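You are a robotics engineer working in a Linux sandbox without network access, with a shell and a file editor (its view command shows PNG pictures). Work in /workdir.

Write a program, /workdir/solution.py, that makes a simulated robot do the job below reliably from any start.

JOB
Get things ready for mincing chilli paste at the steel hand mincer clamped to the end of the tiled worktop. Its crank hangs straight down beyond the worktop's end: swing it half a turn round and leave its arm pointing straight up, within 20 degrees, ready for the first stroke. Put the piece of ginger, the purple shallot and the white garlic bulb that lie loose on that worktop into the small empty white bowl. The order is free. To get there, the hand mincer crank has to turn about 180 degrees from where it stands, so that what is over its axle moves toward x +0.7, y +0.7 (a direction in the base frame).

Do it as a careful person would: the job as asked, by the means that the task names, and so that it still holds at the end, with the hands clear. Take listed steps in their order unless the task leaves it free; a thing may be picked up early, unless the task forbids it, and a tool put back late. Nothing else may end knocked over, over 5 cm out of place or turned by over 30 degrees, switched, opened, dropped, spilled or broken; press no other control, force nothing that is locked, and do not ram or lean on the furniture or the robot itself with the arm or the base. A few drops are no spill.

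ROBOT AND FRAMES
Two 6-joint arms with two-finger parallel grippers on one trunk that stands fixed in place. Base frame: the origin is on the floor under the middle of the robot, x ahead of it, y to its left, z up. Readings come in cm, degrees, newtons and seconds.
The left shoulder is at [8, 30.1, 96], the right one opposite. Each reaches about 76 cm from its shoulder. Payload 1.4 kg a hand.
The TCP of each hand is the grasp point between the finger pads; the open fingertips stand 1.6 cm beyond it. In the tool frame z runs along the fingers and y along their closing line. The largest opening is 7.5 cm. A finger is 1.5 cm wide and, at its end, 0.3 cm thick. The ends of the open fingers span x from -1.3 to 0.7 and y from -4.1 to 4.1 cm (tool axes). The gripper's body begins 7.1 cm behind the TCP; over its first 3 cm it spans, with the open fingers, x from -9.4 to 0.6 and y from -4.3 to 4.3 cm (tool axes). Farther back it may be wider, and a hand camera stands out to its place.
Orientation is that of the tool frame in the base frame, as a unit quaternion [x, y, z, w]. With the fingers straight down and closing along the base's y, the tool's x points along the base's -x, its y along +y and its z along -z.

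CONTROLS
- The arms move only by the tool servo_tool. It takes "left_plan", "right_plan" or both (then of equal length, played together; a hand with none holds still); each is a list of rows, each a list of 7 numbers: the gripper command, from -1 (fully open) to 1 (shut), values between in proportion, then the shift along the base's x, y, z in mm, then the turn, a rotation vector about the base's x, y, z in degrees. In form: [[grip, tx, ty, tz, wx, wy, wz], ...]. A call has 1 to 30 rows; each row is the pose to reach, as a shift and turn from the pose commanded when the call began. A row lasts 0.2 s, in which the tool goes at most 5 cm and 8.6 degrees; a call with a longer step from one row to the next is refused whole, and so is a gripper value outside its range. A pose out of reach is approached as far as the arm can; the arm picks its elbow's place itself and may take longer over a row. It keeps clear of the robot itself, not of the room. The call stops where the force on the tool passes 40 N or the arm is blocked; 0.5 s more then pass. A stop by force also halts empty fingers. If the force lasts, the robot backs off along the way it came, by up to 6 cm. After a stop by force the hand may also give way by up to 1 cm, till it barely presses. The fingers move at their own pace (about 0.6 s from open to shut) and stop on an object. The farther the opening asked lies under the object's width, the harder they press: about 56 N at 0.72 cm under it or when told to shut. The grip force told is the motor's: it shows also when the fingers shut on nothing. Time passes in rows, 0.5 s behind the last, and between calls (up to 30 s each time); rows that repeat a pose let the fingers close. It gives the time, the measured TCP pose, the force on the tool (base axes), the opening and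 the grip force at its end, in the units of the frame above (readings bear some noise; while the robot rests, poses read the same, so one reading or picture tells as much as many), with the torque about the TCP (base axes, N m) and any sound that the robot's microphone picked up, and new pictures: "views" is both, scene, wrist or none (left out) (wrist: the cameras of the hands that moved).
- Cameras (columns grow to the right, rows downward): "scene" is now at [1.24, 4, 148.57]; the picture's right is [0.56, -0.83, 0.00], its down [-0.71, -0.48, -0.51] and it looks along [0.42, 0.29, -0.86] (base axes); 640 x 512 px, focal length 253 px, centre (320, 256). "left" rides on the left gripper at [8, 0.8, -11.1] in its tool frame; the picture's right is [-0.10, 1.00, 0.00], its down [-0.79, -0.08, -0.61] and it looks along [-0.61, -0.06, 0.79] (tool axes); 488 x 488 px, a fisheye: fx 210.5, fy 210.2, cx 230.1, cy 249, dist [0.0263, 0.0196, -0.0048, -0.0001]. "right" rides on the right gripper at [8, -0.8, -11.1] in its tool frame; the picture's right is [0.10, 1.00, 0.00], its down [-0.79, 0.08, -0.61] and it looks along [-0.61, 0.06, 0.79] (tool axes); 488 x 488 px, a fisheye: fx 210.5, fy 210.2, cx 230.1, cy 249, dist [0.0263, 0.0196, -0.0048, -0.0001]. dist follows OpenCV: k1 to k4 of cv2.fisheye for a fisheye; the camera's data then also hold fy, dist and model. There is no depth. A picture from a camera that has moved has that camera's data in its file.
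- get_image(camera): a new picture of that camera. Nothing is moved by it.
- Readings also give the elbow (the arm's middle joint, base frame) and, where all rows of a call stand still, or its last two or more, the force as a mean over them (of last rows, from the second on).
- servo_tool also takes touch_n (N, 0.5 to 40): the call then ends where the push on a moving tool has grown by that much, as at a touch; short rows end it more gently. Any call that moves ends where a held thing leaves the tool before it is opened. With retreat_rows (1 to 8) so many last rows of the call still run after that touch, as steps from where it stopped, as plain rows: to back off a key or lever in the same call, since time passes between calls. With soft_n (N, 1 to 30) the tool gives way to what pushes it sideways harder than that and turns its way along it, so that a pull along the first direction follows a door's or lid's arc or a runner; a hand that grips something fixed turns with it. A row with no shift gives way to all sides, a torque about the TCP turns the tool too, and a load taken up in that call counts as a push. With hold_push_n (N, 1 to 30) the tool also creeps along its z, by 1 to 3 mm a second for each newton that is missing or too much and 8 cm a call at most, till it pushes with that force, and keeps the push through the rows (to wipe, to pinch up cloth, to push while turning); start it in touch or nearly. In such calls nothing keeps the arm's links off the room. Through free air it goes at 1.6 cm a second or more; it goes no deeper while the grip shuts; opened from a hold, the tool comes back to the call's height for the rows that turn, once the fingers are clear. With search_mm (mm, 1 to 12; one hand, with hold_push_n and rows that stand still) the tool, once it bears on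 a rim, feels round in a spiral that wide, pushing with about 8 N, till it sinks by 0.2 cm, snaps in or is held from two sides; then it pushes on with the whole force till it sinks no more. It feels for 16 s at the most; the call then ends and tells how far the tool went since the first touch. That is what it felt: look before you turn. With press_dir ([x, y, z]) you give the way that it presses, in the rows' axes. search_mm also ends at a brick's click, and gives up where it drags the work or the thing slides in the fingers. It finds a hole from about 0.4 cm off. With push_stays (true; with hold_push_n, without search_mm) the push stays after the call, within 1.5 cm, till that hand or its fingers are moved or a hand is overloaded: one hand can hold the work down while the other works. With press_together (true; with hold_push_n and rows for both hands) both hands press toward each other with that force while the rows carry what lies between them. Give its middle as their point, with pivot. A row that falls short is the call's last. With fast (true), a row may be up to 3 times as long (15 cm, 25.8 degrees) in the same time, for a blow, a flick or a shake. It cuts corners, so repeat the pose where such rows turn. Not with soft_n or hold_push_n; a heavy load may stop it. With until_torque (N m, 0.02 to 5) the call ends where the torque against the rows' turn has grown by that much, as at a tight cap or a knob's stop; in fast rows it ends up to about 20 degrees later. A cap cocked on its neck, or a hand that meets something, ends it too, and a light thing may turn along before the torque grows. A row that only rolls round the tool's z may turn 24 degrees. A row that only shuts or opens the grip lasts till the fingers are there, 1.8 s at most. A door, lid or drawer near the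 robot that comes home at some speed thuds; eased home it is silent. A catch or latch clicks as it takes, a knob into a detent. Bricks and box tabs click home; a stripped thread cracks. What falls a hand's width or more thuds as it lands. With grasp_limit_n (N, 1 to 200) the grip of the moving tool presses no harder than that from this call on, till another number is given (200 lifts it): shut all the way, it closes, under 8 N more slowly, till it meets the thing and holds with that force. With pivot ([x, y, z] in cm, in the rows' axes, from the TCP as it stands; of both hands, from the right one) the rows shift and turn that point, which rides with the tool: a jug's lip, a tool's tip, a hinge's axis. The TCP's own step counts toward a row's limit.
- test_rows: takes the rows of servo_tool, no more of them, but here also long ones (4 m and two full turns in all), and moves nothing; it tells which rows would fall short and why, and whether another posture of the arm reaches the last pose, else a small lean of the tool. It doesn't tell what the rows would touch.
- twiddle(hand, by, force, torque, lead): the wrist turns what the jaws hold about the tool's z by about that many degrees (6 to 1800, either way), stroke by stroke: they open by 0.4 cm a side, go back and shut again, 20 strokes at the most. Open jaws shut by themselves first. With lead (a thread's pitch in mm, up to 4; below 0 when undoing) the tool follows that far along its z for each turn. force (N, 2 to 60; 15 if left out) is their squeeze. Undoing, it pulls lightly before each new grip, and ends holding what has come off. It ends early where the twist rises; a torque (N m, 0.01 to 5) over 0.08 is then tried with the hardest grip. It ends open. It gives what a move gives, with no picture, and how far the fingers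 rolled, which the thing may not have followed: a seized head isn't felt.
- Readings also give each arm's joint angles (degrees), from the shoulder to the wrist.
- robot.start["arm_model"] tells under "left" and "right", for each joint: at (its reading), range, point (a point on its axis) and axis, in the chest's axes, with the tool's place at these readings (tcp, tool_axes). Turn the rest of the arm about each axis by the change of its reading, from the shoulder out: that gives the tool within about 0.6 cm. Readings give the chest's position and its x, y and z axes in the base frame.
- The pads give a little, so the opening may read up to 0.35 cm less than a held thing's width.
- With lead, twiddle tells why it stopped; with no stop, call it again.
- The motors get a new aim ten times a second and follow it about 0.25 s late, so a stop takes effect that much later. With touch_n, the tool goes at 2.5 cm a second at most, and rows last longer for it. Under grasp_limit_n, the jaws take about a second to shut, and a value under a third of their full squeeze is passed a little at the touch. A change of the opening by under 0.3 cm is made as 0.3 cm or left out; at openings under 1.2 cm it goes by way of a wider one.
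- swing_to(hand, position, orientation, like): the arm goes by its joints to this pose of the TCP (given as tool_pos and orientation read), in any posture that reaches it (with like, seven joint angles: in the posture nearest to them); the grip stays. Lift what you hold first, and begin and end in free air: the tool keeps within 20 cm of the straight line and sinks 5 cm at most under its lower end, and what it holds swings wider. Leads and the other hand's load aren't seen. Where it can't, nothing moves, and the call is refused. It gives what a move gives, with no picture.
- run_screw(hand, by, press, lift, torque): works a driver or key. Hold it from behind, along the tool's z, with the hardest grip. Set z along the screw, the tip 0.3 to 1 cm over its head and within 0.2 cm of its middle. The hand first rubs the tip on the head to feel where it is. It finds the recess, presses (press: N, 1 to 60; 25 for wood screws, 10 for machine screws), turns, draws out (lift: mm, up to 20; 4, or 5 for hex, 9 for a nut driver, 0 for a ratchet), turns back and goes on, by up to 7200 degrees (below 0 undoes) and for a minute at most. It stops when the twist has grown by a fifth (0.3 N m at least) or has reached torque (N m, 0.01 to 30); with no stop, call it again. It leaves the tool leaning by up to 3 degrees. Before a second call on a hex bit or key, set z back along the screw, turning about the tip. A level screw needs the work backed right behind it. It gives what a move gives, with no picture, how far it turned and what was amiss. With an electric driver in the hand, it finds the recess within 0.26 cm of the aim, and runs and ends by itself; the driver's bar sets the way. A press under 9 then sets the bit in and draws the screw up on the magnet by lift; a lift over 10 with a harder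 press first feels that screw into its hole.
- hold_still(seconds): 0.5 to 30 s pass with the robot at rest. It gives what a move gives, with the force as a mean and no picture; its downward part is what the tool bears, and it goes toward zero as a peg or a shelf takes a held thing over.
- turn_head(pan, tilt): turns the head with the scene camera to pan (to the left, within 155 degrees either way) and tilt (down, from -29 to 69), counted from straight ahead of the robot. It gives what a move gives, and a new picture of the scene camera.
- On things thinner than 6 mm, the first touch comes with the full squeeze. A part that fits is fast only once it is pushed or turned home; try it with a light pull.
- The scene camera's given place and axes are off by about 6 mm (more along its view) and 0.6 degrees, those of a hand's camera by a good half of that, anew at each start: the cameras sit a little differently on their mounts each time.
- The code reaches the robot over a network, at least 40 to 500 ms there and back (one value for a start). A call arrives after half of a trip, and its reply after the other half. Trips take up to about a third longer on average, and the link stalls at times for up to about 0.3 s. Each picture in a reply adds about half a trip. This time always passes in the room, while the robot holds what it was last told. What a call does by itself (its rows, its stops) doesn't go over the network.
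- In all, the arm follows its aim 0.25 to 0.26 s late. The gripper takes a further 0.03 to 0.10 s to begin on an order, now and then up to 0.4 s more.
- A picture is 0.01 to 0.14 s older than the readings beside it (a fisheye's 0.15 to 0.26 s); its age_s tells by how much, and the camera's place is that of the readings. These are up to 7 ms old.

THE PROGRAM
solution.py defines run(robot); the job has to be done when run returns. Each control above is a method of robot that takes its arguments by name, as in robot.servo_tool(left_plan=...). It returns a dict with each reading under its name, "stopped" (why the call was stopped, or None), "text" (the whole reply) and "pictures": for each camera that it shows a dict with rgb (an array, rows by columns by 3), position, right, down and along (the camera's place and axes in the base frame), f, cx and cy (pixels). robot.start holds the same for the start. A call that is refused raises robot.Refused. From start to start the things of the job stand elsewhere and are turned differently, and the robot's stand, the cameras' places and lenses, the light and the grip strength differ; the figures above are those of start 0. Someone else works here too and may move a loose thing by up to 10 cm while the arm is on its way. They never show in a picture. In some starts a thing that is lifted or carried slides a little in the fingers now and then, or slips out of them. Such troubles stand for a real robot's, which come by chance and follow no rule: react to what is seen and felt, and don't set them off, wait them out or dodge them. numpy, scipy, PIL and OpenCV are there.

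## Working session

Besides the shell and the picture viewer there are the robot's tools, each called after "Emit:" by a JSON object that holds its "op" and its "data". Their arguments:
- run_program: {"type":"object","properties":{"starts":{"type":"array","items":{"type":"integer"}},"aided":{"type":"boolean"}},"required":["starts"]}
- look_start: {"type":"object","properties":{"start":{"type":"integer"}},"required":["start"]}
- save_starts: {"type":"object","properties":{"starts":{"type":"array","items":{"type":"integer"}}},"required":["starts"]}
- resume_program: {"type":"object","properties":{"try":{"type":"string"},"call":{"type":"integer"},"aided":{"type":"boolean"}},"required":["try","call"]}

Start 0 reads:
clock: 0.0
left_tool_pos: [23.94, 31.06, 98.51]
left_orientation: [0.004, 1.0, -0.003, -0.003]
left_contact_force: [-0.3, -0.5, 0.2]
left_torque: [-0.01, -0.01, -0.02]
left_finger_gap: 7.5
left_grasp_force: 0.0
left_joint angles: [-2.9, -10.3, 0.0, 112.8, 77.8, 89.7, -3.3]
left_elbow: [3.31, 29.9, 122.01]
right_tool_pos: [27.52, 2.18, 98.85]
right_orientation: [-0.002, 1.0, 0.019, 0.009]
right_contact_force: [0.7, -0.3, -0.2]
right_torque: [0.02, 0.0, 0.0]
right_finger_gap: 7.5
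right_grasp_force: 0.1
right_joint angles: [50.9, 30.8, 0.0, 63.3, 83.7, 89.4, 50.7]
right_elbow: [15.78, -18.0, 118.7]
chest position: [-0.01, -0.01, 96.0]
chest axes: [[1.0, 0.0, 0.0], [0.0, 1.0, 0.0], [0.0, 0.0, 1.0]]
head pan, tilt: [34.4, 59.0]
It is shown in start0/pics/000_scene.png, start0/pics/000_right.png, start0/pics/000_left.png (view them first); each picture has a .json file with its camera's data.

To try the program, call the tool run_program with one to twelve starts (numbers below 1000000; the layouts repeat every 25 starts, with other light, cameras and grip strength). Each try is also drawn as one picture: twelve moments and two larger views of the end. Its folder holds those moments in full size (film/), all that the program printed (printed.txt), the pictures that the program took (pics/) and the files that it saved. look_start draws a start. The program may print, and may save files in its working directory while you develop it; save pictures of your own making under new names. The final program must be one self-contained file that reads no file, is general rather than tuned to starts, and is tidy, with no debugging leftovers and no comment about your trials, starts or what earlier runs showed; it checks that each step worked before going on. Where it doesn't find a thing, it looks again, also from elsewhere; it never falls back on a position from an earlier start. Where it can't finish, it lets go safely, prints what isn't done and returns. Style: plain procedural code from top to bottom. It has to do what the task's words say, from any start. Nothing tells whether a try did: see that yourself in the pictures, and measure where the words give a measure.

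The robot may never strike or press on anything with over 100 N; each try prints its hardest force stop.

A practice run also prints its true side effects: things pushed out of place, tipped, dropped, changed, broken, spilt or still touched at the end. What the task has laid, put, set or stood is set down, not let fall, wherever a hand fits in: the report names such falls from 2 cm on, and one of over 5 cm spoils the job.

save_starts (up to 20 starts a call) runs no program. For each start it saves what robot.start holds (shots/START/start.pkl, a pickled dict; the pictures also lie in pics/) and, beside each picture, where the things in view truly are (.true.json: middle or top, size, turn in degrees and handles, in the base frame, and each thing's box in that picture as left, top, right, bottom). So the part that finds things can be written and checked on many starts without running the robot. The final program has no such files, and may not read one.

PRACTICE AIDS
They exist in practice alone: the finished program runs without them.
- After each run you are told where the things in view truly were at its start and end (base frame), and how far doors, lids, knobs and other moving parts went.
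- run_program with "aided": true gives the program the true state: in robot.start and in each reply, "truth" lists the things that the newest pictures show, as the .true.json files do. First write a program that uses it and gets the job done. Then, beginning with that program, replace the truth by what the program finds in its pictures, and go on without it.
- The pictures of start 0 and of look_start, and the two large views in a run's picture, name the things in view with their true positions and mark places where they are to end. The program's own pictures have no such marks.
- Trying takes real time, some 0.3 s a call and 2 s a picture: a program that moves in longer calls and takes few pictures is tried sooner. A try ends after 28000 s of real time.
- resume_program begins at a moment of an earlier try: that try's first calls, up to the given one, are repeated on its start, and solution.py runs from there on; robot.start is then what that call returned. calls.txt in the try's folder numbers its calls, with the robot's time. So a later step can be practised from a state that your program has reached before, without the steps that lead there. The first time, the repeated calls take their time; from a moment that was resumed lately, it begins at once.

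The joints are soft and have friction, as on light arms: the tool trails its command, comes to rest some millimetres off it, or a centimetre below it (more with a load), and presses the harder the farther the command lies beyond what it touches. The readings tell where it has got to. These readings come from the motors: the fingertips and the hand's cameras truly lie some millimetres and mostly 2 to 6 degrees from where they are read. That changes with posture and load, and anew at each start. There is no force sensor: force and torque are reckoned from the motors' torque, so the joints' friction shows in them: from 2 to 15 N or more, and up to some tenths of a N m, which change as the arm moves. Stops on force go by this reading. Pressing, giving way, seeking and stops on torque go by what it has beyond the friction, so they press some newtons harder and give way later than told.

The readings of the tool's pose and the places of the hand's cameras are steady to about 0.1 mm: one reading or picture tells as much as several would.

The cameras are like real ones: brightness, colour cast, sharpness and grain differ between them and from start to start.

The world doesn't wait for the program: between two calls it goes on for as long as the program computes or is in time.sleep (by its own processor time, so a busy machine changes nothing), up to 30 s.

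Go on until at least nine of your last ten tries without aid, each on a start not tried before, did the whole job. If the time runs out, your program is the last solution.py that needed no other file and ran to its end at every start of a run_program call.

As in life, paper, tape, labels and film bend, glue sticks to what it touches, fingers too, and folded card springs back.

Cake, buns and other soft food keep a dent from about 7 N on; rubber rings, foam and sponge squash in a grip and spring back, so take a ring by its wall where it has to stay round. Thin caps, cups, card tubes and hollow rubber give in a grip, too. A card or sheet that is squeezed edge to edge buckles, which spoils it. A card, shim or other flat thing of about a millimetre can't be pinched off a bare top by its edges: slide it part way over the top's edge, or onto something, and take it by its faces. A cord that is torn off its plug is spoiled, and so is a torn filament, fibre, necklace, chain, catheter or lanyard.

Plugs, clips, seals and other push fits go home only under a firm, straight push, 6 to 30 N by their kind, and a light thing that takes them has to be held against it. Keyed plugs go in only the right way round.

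```bash
cd /workdir; ls -laR . | head -50; for f in start0/pics/*.json; do echo $f; cat $f; echo; done; nproc; free -g; python3 -c "import sys; print(sys.version)"; pip list 2>/dev/null
```

```text
.:
total 16
drwxr-xr-x  4 agent agent 4096 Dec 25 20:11 .
drwxr-xr-x 22 root  root  4096 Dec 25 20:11 ..
drwxr-xr-x  2 agent agent 4096 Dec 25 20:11 pics
drwxr-xr-x  3 agent agent 4096 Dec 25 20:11 start0

./pics:
total 8
drwxr-xr-x 2 agent agent 4096 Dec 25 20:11 .
drwxr-xr-x 4 agent agent 4096 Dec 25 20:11 ..

./start0:
total 12
drwxr-xr-x 3 agent agent 4096 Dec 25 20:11 .
drwxr-xr-x 4 agent agent 4096 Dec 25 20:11 ..
drwxr-xr-x 2 agent agent 4096 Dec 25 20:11 pics

./start0/pics:
total 1228
drwxr-xr-x 2 agent agent   4096 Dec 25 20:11 .
drwxr-xr-x 3 agent agent   4096 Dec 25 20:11 ..
-rw-r--r-- 1 agent agent    274 Jan  1  1970 000_left.json
-rw-r--r-- 1 agent agent 352600 Jan  1  1970 000_left.png
-rw-r--r-- 1 agent agent    272 Jan  1  1970 000_right.json
-rw-r--r-- 1 agent agent 332664 Jan  1  1970 000_right.png
-rw-r--r-- 1 agent agent    193 Jan  1  1970 000_scene.json
-rw-r--r-- 1 agent agent 543864 Jan  1  1970 000_scene.png
start0/pics/000_left.json
{"position": [15.97, 31.97, 109.71], "right": [0.1059, 0.9944, -0.007], "down": [0.7893, -0.0798, 0.6087], "along": [0.6048, -0.0699, -0.7933], "f": 210.5, "cx": 230.1, "cy": 249.0, "fy": 210.2, "dist": [0.0263, 0.0196, -0.0048, -0.0001], "model": "fisheye", "age_s": 0.169}
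start0/pics/000_right.json
{"position": [19.19, 0.92, 109.72], "right": [-0.1019, 0.9942, 0.0346], "down": [0.7758, 0.0577, 0.6284], "along": [0.6227, 0.0909, -0.7772], "f": 210.5, "cx": 230.1, "cy": 249.0, "fy": 210.2, "dist": [0.0263, 0.0196, -0.0048, -0.0001], "model": "fisheye", "age_s": 0.221}
start0/pics/000_scene.json
{"position": [1.24, 4.0, 148.57], "right": [0.5647, -0.8253, 0.0], "down": [-0.7075, -0.4841, -0.5148], "along": [0.4248, 0.2907, -0.8573], "f": 253.3, "cx": 320.0, "cy": 256.0, "age_s": 0.035}
2
               total        used        free      shared  buff/cache   available
Mem:               3           0           3           0           0           3
Swap:              0           0           0
3.13.15 (main, Aug  5 2026, 12:25:43) [GCC 15.3.0]
```

View /workdir/start0/pics/000_scene.png

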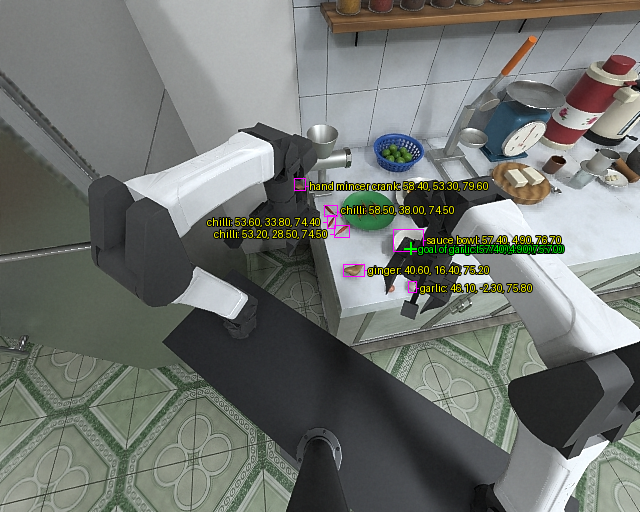

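View /workdir/start0/pics/000_right.png

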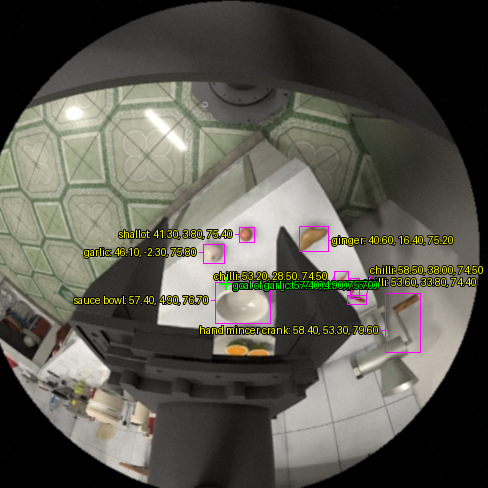

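View /workdir/start0/pics/000_left.png

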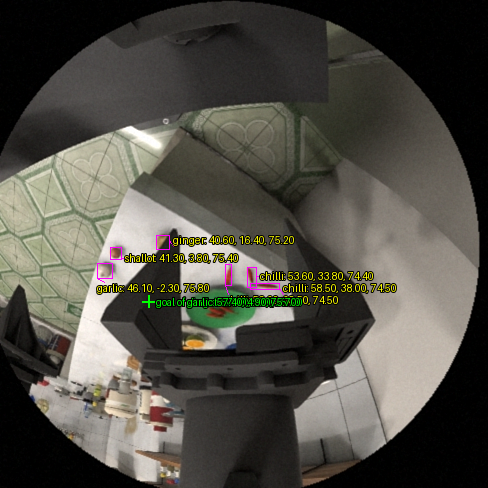

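Emit:
{"op": "save_starts", "data": {"starts": [0,1,2,3,4,5,6,7,8,9,10,11,12,13,14,15,16,17,18,19]}}

```text
shots/0: start.pkl, pics/000_scene.true.json, pics/000_right.true.json, pics/000_left.true.json
shots/1: start.pkl, pics/000_scene.true.json, pics/000_right.true.json, pics/000_left.true.json
shots/2: start.pkl, pics/000_scene.true.json, pics/000_right.true.json, pics/000_left.true.json
shots/3: start.pkl, pics/000_scene.true.json, pics/000_right.true.json, pics/000_left.true.json
shots/4: start.pkl, pics/000_scene.true.json, pics/000_right.true.json, pics/000_left.true.json
shots/5: start.pkl, pics/000_scene.true.json, pics/000_right.true.json, pics/000_left.true.json
shots/6: start.pkl, pics/000_scene.true.json, pics/000_right.true.json, pics/000_left.true.json
shots/7: start.pkl, pics/000_scene.true.json, pics/000_right.true.json, pics/000_left.true.json
shots/8: start.pkl, pics/000_scene.true.json, pics/000_right.true.json, pics/000_left.true.json
shots/9: start.pkl, pics/000_scene.true.json, pics/000_right.true.json, pics/000_left.true.json
shots/10: start.pkl, pics/000_scene.true.json, pics/000_right.true.json, pics/000_left.true.json
shots/11: start.pkl, pics/000_scene.true.json, pics/000_right.true.json, pics/000_left.true.json
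shots/12: start.pkl, pics/000_scene.true.json, pics/000_right.true.json, pics/000_left.true.json
shots/13: start.pkl, pics/000_scene.true.json, pics/000_right.true.json, pics/000_left.true.json
shots/14: start.pkl, pics/000_scene.true.json, pics/000_right.true.json, pics/000_left.true.json
shots/15: start.pkl, pics/000_scene.true.json, pics/000_right.true.json, pics/000_left.true.json
shots/16: start.pkl, pics/000_scene.true.json, pics/000_right.true.json, pics/000_left.true.json
shots/17: start.pkl, pics/000_scene.true.json, pics/000_right.true.json, pics/000_left.true.json
shots/18: start.pkl, pics/000_scene.true.json, pics/000_right.true.json, pics/000_left.true.json
shots/19: start.pkl, pics/000_scene.true.json, pics/000_right.true.json, pics/000_left.true.json
```

Emit:
{"op": "look_start", "data": {"start": 1}}

```text
clock: 0.0
left_tool_pos: [27.94, 27.67, 98.54]
left_orientation: [0.0, 1.0, -0.002, -0.004]
left_contact_force: [-0.2, 1.1, 0.2]
left_torque: [0.01, -0.03, -0.01]
left_finger_gap: 7.51
left_grasp_force: 0.0
left_joint angles: [4.9, -1.3, 0.0, 104.7, 77.0, 89.7, 4.9]
left_elbow: [7.4, 29.91, 122.39]
right_tool_pos: [27.08, -2.85, 98.66]
right_orientation: [-0.001, 1.0, 0.004, -0.001]
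right_contact_force: [0.6, -0.1, -0.8]
right_torque: [0.02, -0.01, -0.01]
right_finger_gap: 7.51
right_grasp_force: 0.0
right_joint angles: [46.7, 22.3, 0.0, 76.4, 81.1, 89.6, 46.5]
right_elbow: [14.2, -21.31, 120.41]
chest position: [0.0, 0.01, 96.01]
chest axes: [[1.0, 0.0002, 0.0], [-0.0002, 1.0, 0.0], [0.0, 0.0, 1.0]]
head pan, tilt: [3.0, 54.0]
pictures: runs/002_start1/pics/000_scene.png, runs/002_start1/pics/000_right.png, runs/002_start1/pics/000_left.png
```

Emit:
{"op": "save_starts", "data": {"starts": [20,21,22,23,24,25,26,27,28,29,30,31,32,33,34,35,36,37,38,39]}}

```text
shots/20: start.pkl, pics/000_scene.true.json, pics/000_right.true.json, pics/000_left.true.json
shots/21: start.pkl, pics/000_scene.true.json, pics/000_right.true.json, pics/000_left.true.json
shots/22: start.pkl, pics/000_scene.true.json, pics/000_right.true.json, pics/000_left.true.json
shots/23: start.pkl, pics/000_scene.true.json, pics/000_right.true.json, pics/000_left.true.json
shots/24: start.pkl, pics/000_scene.true.json, pics/000_right.true.json, pics/000_left.true.json
shots/25: start.pkl, pics/000_scene.true.json, pics/000_right.true.json, pics/000_left.true.json
shots/26: start.pkl, pics/000_scene.true.json, pics/000_right.true.json, pics/000_left.true.json
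shots/27: start.pkl, pics/000_scene.true.json, pics/000_right.true.json, pics/000_left.true.json
shots/28: start.pkl, pics/000_scene.true.json, pics/000_right.true.json, pics/000_left.true.json
shots/29: start.pkl, pics/000_scene.true.json, pics/000_right.true.json, pics/000_left.true.json
shots/30: start.pkl, pics/000_scene.true.json, pics/000_right.true.json, pics/000_left.true.json
shots/31: start.pkl, pics/000_scene.true.json, pics/000_right.true.json, pics/000_left.true.json
shots/32: start.pkl, pics/000_scene.true.json, pics/000_right.true.json, pics/000_left.true.json
shots/33: start.pkl, pics/000_scene.true.json, pics/000_right.true.json, pics/000_left.true.json
shots/34: start.pkl, pics/000_scene.true.json, pics/000_right.true.json, pics/000_left.true.json
shots/35: start.pkl, pics/000_scene.true.json, pics/000_right.true.json, pics/000_left.true.json
shots/36: start.pkl, pics/000_scene.true.json, pics/000_right.true.json, pics/000_left.true.json
shots/37: start.pkl, pics/000_scene.true.json, pics/000_right.true.json, pics/000_left.true.json
shots/38: start.pkl, pics/000_scene.true.json, pics/000_right.true.json, pics/000_left.true.json
shots/39: start.pkl, pics/000_scene.true.json, pics/000_right.true.json, pics/000_left.true.json
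```

```bash
cd /workdir; ls -R shots/0 runs; for f in shots/0/pics/*.true.json; do echo $f; cat $f; echo; done; python3 -c "
import pickle
d=pickle.load(open('shots/0/start.pkl','rb'))
for k,v in d.items():
    if k=='pictures':
        for c,p in v.items(): print(c,{a:(b if a!='rgb' else b.shape) for a,b in p.items()})
    else: print(k,repr(v))
"; python3 -c "
import numpy, scipy, cv2, PIL
print(numpy.__version__, scipy.__version__, cv2.__version__, PIL.__version__)
import pkgutil; print([m.name for m in pkgutil.iter_modules() if 'site-packages' in str(m.module_finder)])"; which gcc g++ cc
```

```text
runs:
002_start1

runs/002_start1:
pics

runs/002_start1/pics:
000_left.json
000_left.png
000_right.json
000_right.png
000_scene.json
000_scene.png

shots/0:
pics
start.pkl

shots/0/pics:
000_left.json
000_left.png
000_left.true.json
000_right.json
000_right.png
000_right.true.json
000_scene.json
000_scene.png
000_scene.true.json
shots/0/pics/000_left.true.json
{"time_s": 0.0, "things": [{"name": "hand mincer crank", "centre": [58.4, 53.3, 79.6], "handles": [[57.0, 54.7, 77.4]], "moves": "turns", "axis": [-0.71, 0.71, 0.0], "pivot": [61.8, 49.9, 88.4], "now": 0.0, "shut_open": [0.0, 360.0]}, {"name": "ginger", "centre": [40.6, 16.4, 75.2], "size": [8.2, 3.6, 2.7], "yaw": -30.0, "tilt": 0, "foot_top_z": [73.9, 76.6], "box": [156, 235, 169, 249]}, {"name": "sauce bowl", "centre": [57.4, 4.9, 76.7], "size": [12.0, 11.4, 5.6], "yaw": -162.0, "tilt": 0, "foot_top_z": [73.9, 79.5]}, {"name": "shallot", "centre": [41.3, 3.8, 75.4], "size": [2.9, 2.7, 3.1], "yaw": 162.0, "tilt": 0, "foot_top_z": [73.9, 77.0], "box": [110, 247, 121, 259]}, {"name": "garlic", "centre": [46.1, -2.3, 75.8], "size": [4.3, 4.3, 3.7], "yaw": -40.0, "tilt": 0, "foot_top_z": [73.9, 77.6], "box": [97, 263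, 112, 278]}, {"name": "chilli", "centre": [53.2, 28.5, 74.5], "size": [6.3, 1.2, 1.1], "yaw": 165.0, "tilt": 0, "foot_top_z": [73.9, 75.0], "box": [225, 264, 231, 285]}, {"name": "chilli", "centre": [53.6, 33.8, 74.4], "size": [5.9, 1.2, 1.1], "yaw": 6.0, "tilt": 0, "foot_top_z": [73.9, 75.0], "box": [247, 267, 256, 287]}, {"name": "chilli", "centre": [58.5, 38.0, 74.5], "size": [6.4, 1.2, 1.1], "yaw": -109.0, "tilt": 0, "foot_top_z": [73.9, 75.0], "box": [250, 283, 279, 289]}]}
shots/0/pics/000_right.true.json
{"time_s": 0.0, "things": [{"name": "hand mincer crank", "centre": [58.4, 53.3, 79.6], "handles": [[57.0, 54.7, 77.4]], "moves": "turns", "axis": [-0.71, 0.71, 0.0], "pivot": [61.8, 49.9, 88.4], "now": 0.0, "shut_open": [0.0, 360.0], "box": [385, 293, 420, 352]}, {"name": "ginger", "centre": [40.6, 16.4, 75.2], "size": [8.2, 3.6, 2.7], "yaw": -30.0, "tilt": 0, "foot_top_z": [73.9, 76.6], "box": [299, 226, 328, 251]}, {"name": "sauce bowl", "centre": [57.4, 4.9, 76.7], "size": [12.0, 11.4, 5.6], "yaw": -162.0, "tilt": 0, "foot_top_z": [73.9, 79.5], "box": [215, 282, 270, 323]}, {"name": "shallot", "centre": [41.3, 3.8, 75.4], "size": [2.9, 2.7, 3.1], "yaw": 162.0, "tilt": 0, "foot_top_z": [73.9, 77.0], "box": [239, 227, 254, 242]}, {"name": "garlic", "centre": [46.1, -2.3, 75.8], "size": [4.3, 4.3, 3.7], "yaw": -40.0, "tilt": 0, "foot_top_z": [73.9, 77.6], "box": [203, 244, 224, 263]}, {"name": "chilli", "centre": [53.2, 28.5, 74.5], "size": [6.3, 1.2, 1.1], "yaw": 165.0, "tilt": 0, "foot_top_z": [73.9, 75.0], "box": [334, 271, 348, 289]}, {"name": "chilli", "centre": [53.6, 33.8, 74.4], "size": [5.9, 1.2, 1.1], "yaw": 6.0, "tilt": 0, "foot_top_z": [73.9, 75.0], "box": [350, 278, 359, 298]}, {"name": "chilli", "centre": [58.5, 38.0, 74.5], "size": [6.4, 1.2, 1.1],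 "yaw": -109.0, "tilt": 0, "foot_top_z": [73.9, 75.0], "box": [347, 295, 366, 304]}]}
shots/0/pics/000_scene.true.json
{"time_s": 0.0, "things": [{"name": "hand mincer crank", "centre": [58.4, 53.3, 79.6], "handles": [[57.0, 54.7, 77.4]], "moves": "turns", "axis": [-0.71, 0.71, 0.0], "pivot": [61.8, 49.9, 88.4], "now": 0.0, "shut_open": [0.0, 360.0], "box": [294, 178, 305, 190]}, {"name": "ginger", "centre": [40.6, 16.4, 75.2], "size": [8.2, 3.6, 2.7], "yaw": -30.0, "tilt": 0, "foot_top_z": [73.9, 76.6], "box": [343, 264, 364, 276]}, {"name": "sauce bowl", "centre": [57.4, 4.9, 76.7], "size": [12.0, 11.4, 5.6], "yaw": -162.0, "tilt": 0, "foot_top_z": [73.9, 79.5], "box": [393, 229, 423, 251]}, {"name": "shallot", "centre": [41.3, 3.8, 75.4], "size": [2.9, 2.7, 3.1], "yaw": 162.0, "tilt": 0, "foot_top_z": [73.9, 77.0]}, {"name": "garlic", "centre": [46.1, -2.3, 75.8], "size": [4.3, 4.3, 3.7], "yaw": -40.0, "tilt": 0, "foot_top_z": [73.9, 77.6], "box": [408, 281, 416, 292]}, {"name": "chilli", "centre": [53.2, 28.5, 74.5], "size": [6.3, 1.2, 1.1], "yaw": 165.0, "tilt": 0, "foot_top_z": [73.9, 75.0], "box": [334, 225, 349, 237]}, {"name": "chilli", "centre": [53.6, 33.8, 74.4], "size": [5.9, 1.2, 1.1], "yaw": 6.0, "tilt": 0, "foot_top_z": [73.9, 75.0], "box": [327, 215, 335, 228]}, {"name": "chilli", "centre": [58.5, 38.0, 74.5], "size": [6.4, 1.2, 1.1], "yaw": -109.0, "tilt": 0, "foot_top_z": [73.9, 75.0], "box": [324, 205, 337, 216]}]}
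stopped None
text 'clock: 0.0\nleft_tool_pos: [23.94, 31.06, 98.51]\nleft_orientation: [0.004, 1.0, -0.003, -0.003]\nleft_contact_force: [-0.3, -0.5, 0.2]\nleft_torque: [-0.01, -0.01, -0.02]\nleft_finger_gap: 7.5\nleft_grasp_force: 0.0\nleft_joint angles: [-2.9, -10.3, 0.0, 112.8, 77.8, 89.7, -3.3]\nleft_elbow: [3.31, 29.9, 122.01]\nright_tool_pos: [27.52, 2.18, 98.85]\nright_orientation: [-0.002, 1.0, 0.019, 0.009]\nright_contact_force: [0.7, -0.3, -0.2]\nright_torque: [0.02, 0.0, 0.0]\nright_finger_gap: 7.5\nright_grasp_force: 0.1\nright_joint angles: [50.9, 30.8, 0.0, 63.3, 83.7, 89.4, 50.7]\nright_elbow: [15.78, -18.0, 118.7]\nchest position: [-0.01, -0.01, 96.0]\nchest axes: [[1.0, 0.0, 0.0], [0.0, 1.0, 0.0], [0.0, 0.0, 1.0]]\nhead pan, tilt: [34.4, 59.0]'
clock 0.0
left_tool_pos [23.94, 31.06, 98.51]
left_orientation [0.004, 1.0, -0.003, -0.003]
left_contact_force [-0.3, -0.5, 0.2]
left_torque [-0.01, -0.01, -0.02]
left_finger_gap 7.5
left_grasp_force 0.0
left_joint angles [-2.9, -10.3, 0.0, 112.8, 77.8, 89.7, -3.3]
left_elbow [3.31, 29.9, 122.01]
right_tool_pos [27.52, 2.18, 98.85]
right_orientation [-0.002, 1.0, 0.019, 0.009]
right_contact_force [0.7, -0.3, -0.2]
right_torque [0.02, 0.0, 0.0]
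right_finger_gap 7.5
right_grasp_force 0.1
right_joint angles [50.9, 30.8, 0.0, 63.3, 83.7, 89.4, 50.7]
right_elbow [15.78, -18.0, 118.7]
chest position [-0.01, -0.01, 96.0]
chest axes [[1.0, 0.0, 0.0], [0.0, 1.0, 0.0], [0.0, 0.0, 1.0]]
head pan, tilt [34.4, 59.0]
scene {'position': array([  1.24,   4.  , 148.57]), 'right': array([ 0.5647, -0.8253,  0.    ]), 'down': array([-0.7075, -0.4841, -0.5148]), 'along': array([ 0.4248,  0.2907, -0.8573]), 'f': 253.3, 'cx': 320.0, 'cy': 256.0, 'age_s': 0.035, 'rgb': (512, 640, 3)}
right {'position': array([ 19.19,   0.92, 109.72]), 'right': array([-0.1019,  0.9942,  0.0346]), 'down': array([0.7758, 0.0577, 0.6284]), 'along': array([ 0.6227,  0.0909, -0.7772]), 'f': 210.5, 'cx': 230.1, 'cy': 249.0, 'fy': 210.2, 'dist': array([ 0.0263,  0.0196, -0.0048, -0.0001]), 'model': 'fisheye', 'age_s': 0.221, 'rgb': (488, 488, 3)}
left {'position': array([ 15.97,  31.97, 109.71]), 'right': array([ 0.1059,  0.9944, -0.007 ]), 'down': array([ 0.7893, -0.0798,  0.6087]), 'along': array([ 0.6048, -0.0699, -0.7933]), 'f': 210.5, 'cx': 230.1, 'cy': 249.0, 'fy': 210.2, 'dist': array([ 0.0263,  0.0196, -0.0048, -0.0001]), 'model': 'fisheye', 'age_s': 0.169, 'rgb': (488, 488, 3)}
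arm_model {'left': {'at': [-2.86, -10.26, 0.0, 112.83, 77.77, 89.71, -3.35], 'range': [[-148.0, 173.0], [-88.0, 118.0], [0.0, 0.0], [2.0, 175.0], [-88.0, 88.0], [2.0, 178.0], [-118.0, 118.0]], 'point': [[6.0, 30.0, -4.09], [8.0, 30.1, 0.0], [8.0, 30.1, 0.0], [3.3, 29.86, 25.98], [28.49, 31.12, 26.5], [32.39, 31.32, 19.07], [28.42, 31.1, 15.57]], 'axis': [[0.0, 0.0, -1.0], [-0.0499, 0.9988, 0.0], [0.0, 0.0, 0.0], [-0.0499, 0.9988, 0.0], [-0.0499, 0.9988, 0.0], [0.9987, 0.0499, -0.0061], [0.0059, 0.0054, 1.0]], 'slides': [False, False, False, False, False, False, False], 'tcp': [23.95, 31.07, 2.5], 'tool_axes': [[-0.9999, 0.0085, 0.0058], [0.0085, 1.0, -0.0054], [-0.0059, -0.0054, -1.0]]}, 'right': {'at': [50.92, 30.78, 0.0, 63.27, 83.66, 89.38, 50.69], 'range': [[-148.0, 173.0], [-88.0, 118.0], [0.0, 0.0], [2.0, 175.0], [-88.0, 88.0], [2.0, 178.0], [-118.0, 118.0]], 'point': [[6.0, -30.0, -4.09], [7.26, -28.45, 0.0], [7.26, -28.45, 0.0], [15.78, -17.96, 22.68], [31.45, 1.34, 26.93], [34.13, 4.63, 19.7], [31.7, 1.7, 16.01]], 'axis': [[0.0, 0.0, 1.0], [-0.7763, 0.6304, 0.0], [0.0, 0.0, 0.0], [-0.7763, 0.6304, 0.0], [-0.7763, 0.6304, 0.0], [-0.6299, -0.7756, -0.0399], [0.0167, 0.0377, -0.9991]], 'slides': [False, False, False, False, False, False, False], 'tcp': [27.52, 2.18, 2.85], 'tool_axes': [[-0.9999, -0.0039, -0.0169], [-0.0046, 0.9993, 0.0377], [0.0167, 0.0377, -0.9991]]}}
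2.3.5 1.16.1 4.12.0 12.3.0
['OpenGL', 'PIL', 'absl', 'etils', 'fsspec', 'glfw', 'importlib_resources', 'mujoco', 'numpy', 'scipy', 'typing_extensions', 'zipp']which: no gcc in (/usr/local/sbin:/usr/local/bin:/usr/sbin:/usr/bin:/sbin:/bin)
which: no g++ in (/usr/local/sbin:/usr/local/bin:/usr/sbin:/usr/bin:/sbin:/bin)
which: no cc in (/usr/local/sbin:/usr/local/bin:/usr/sbin:/usr/bin:/sbin:/bin)
```

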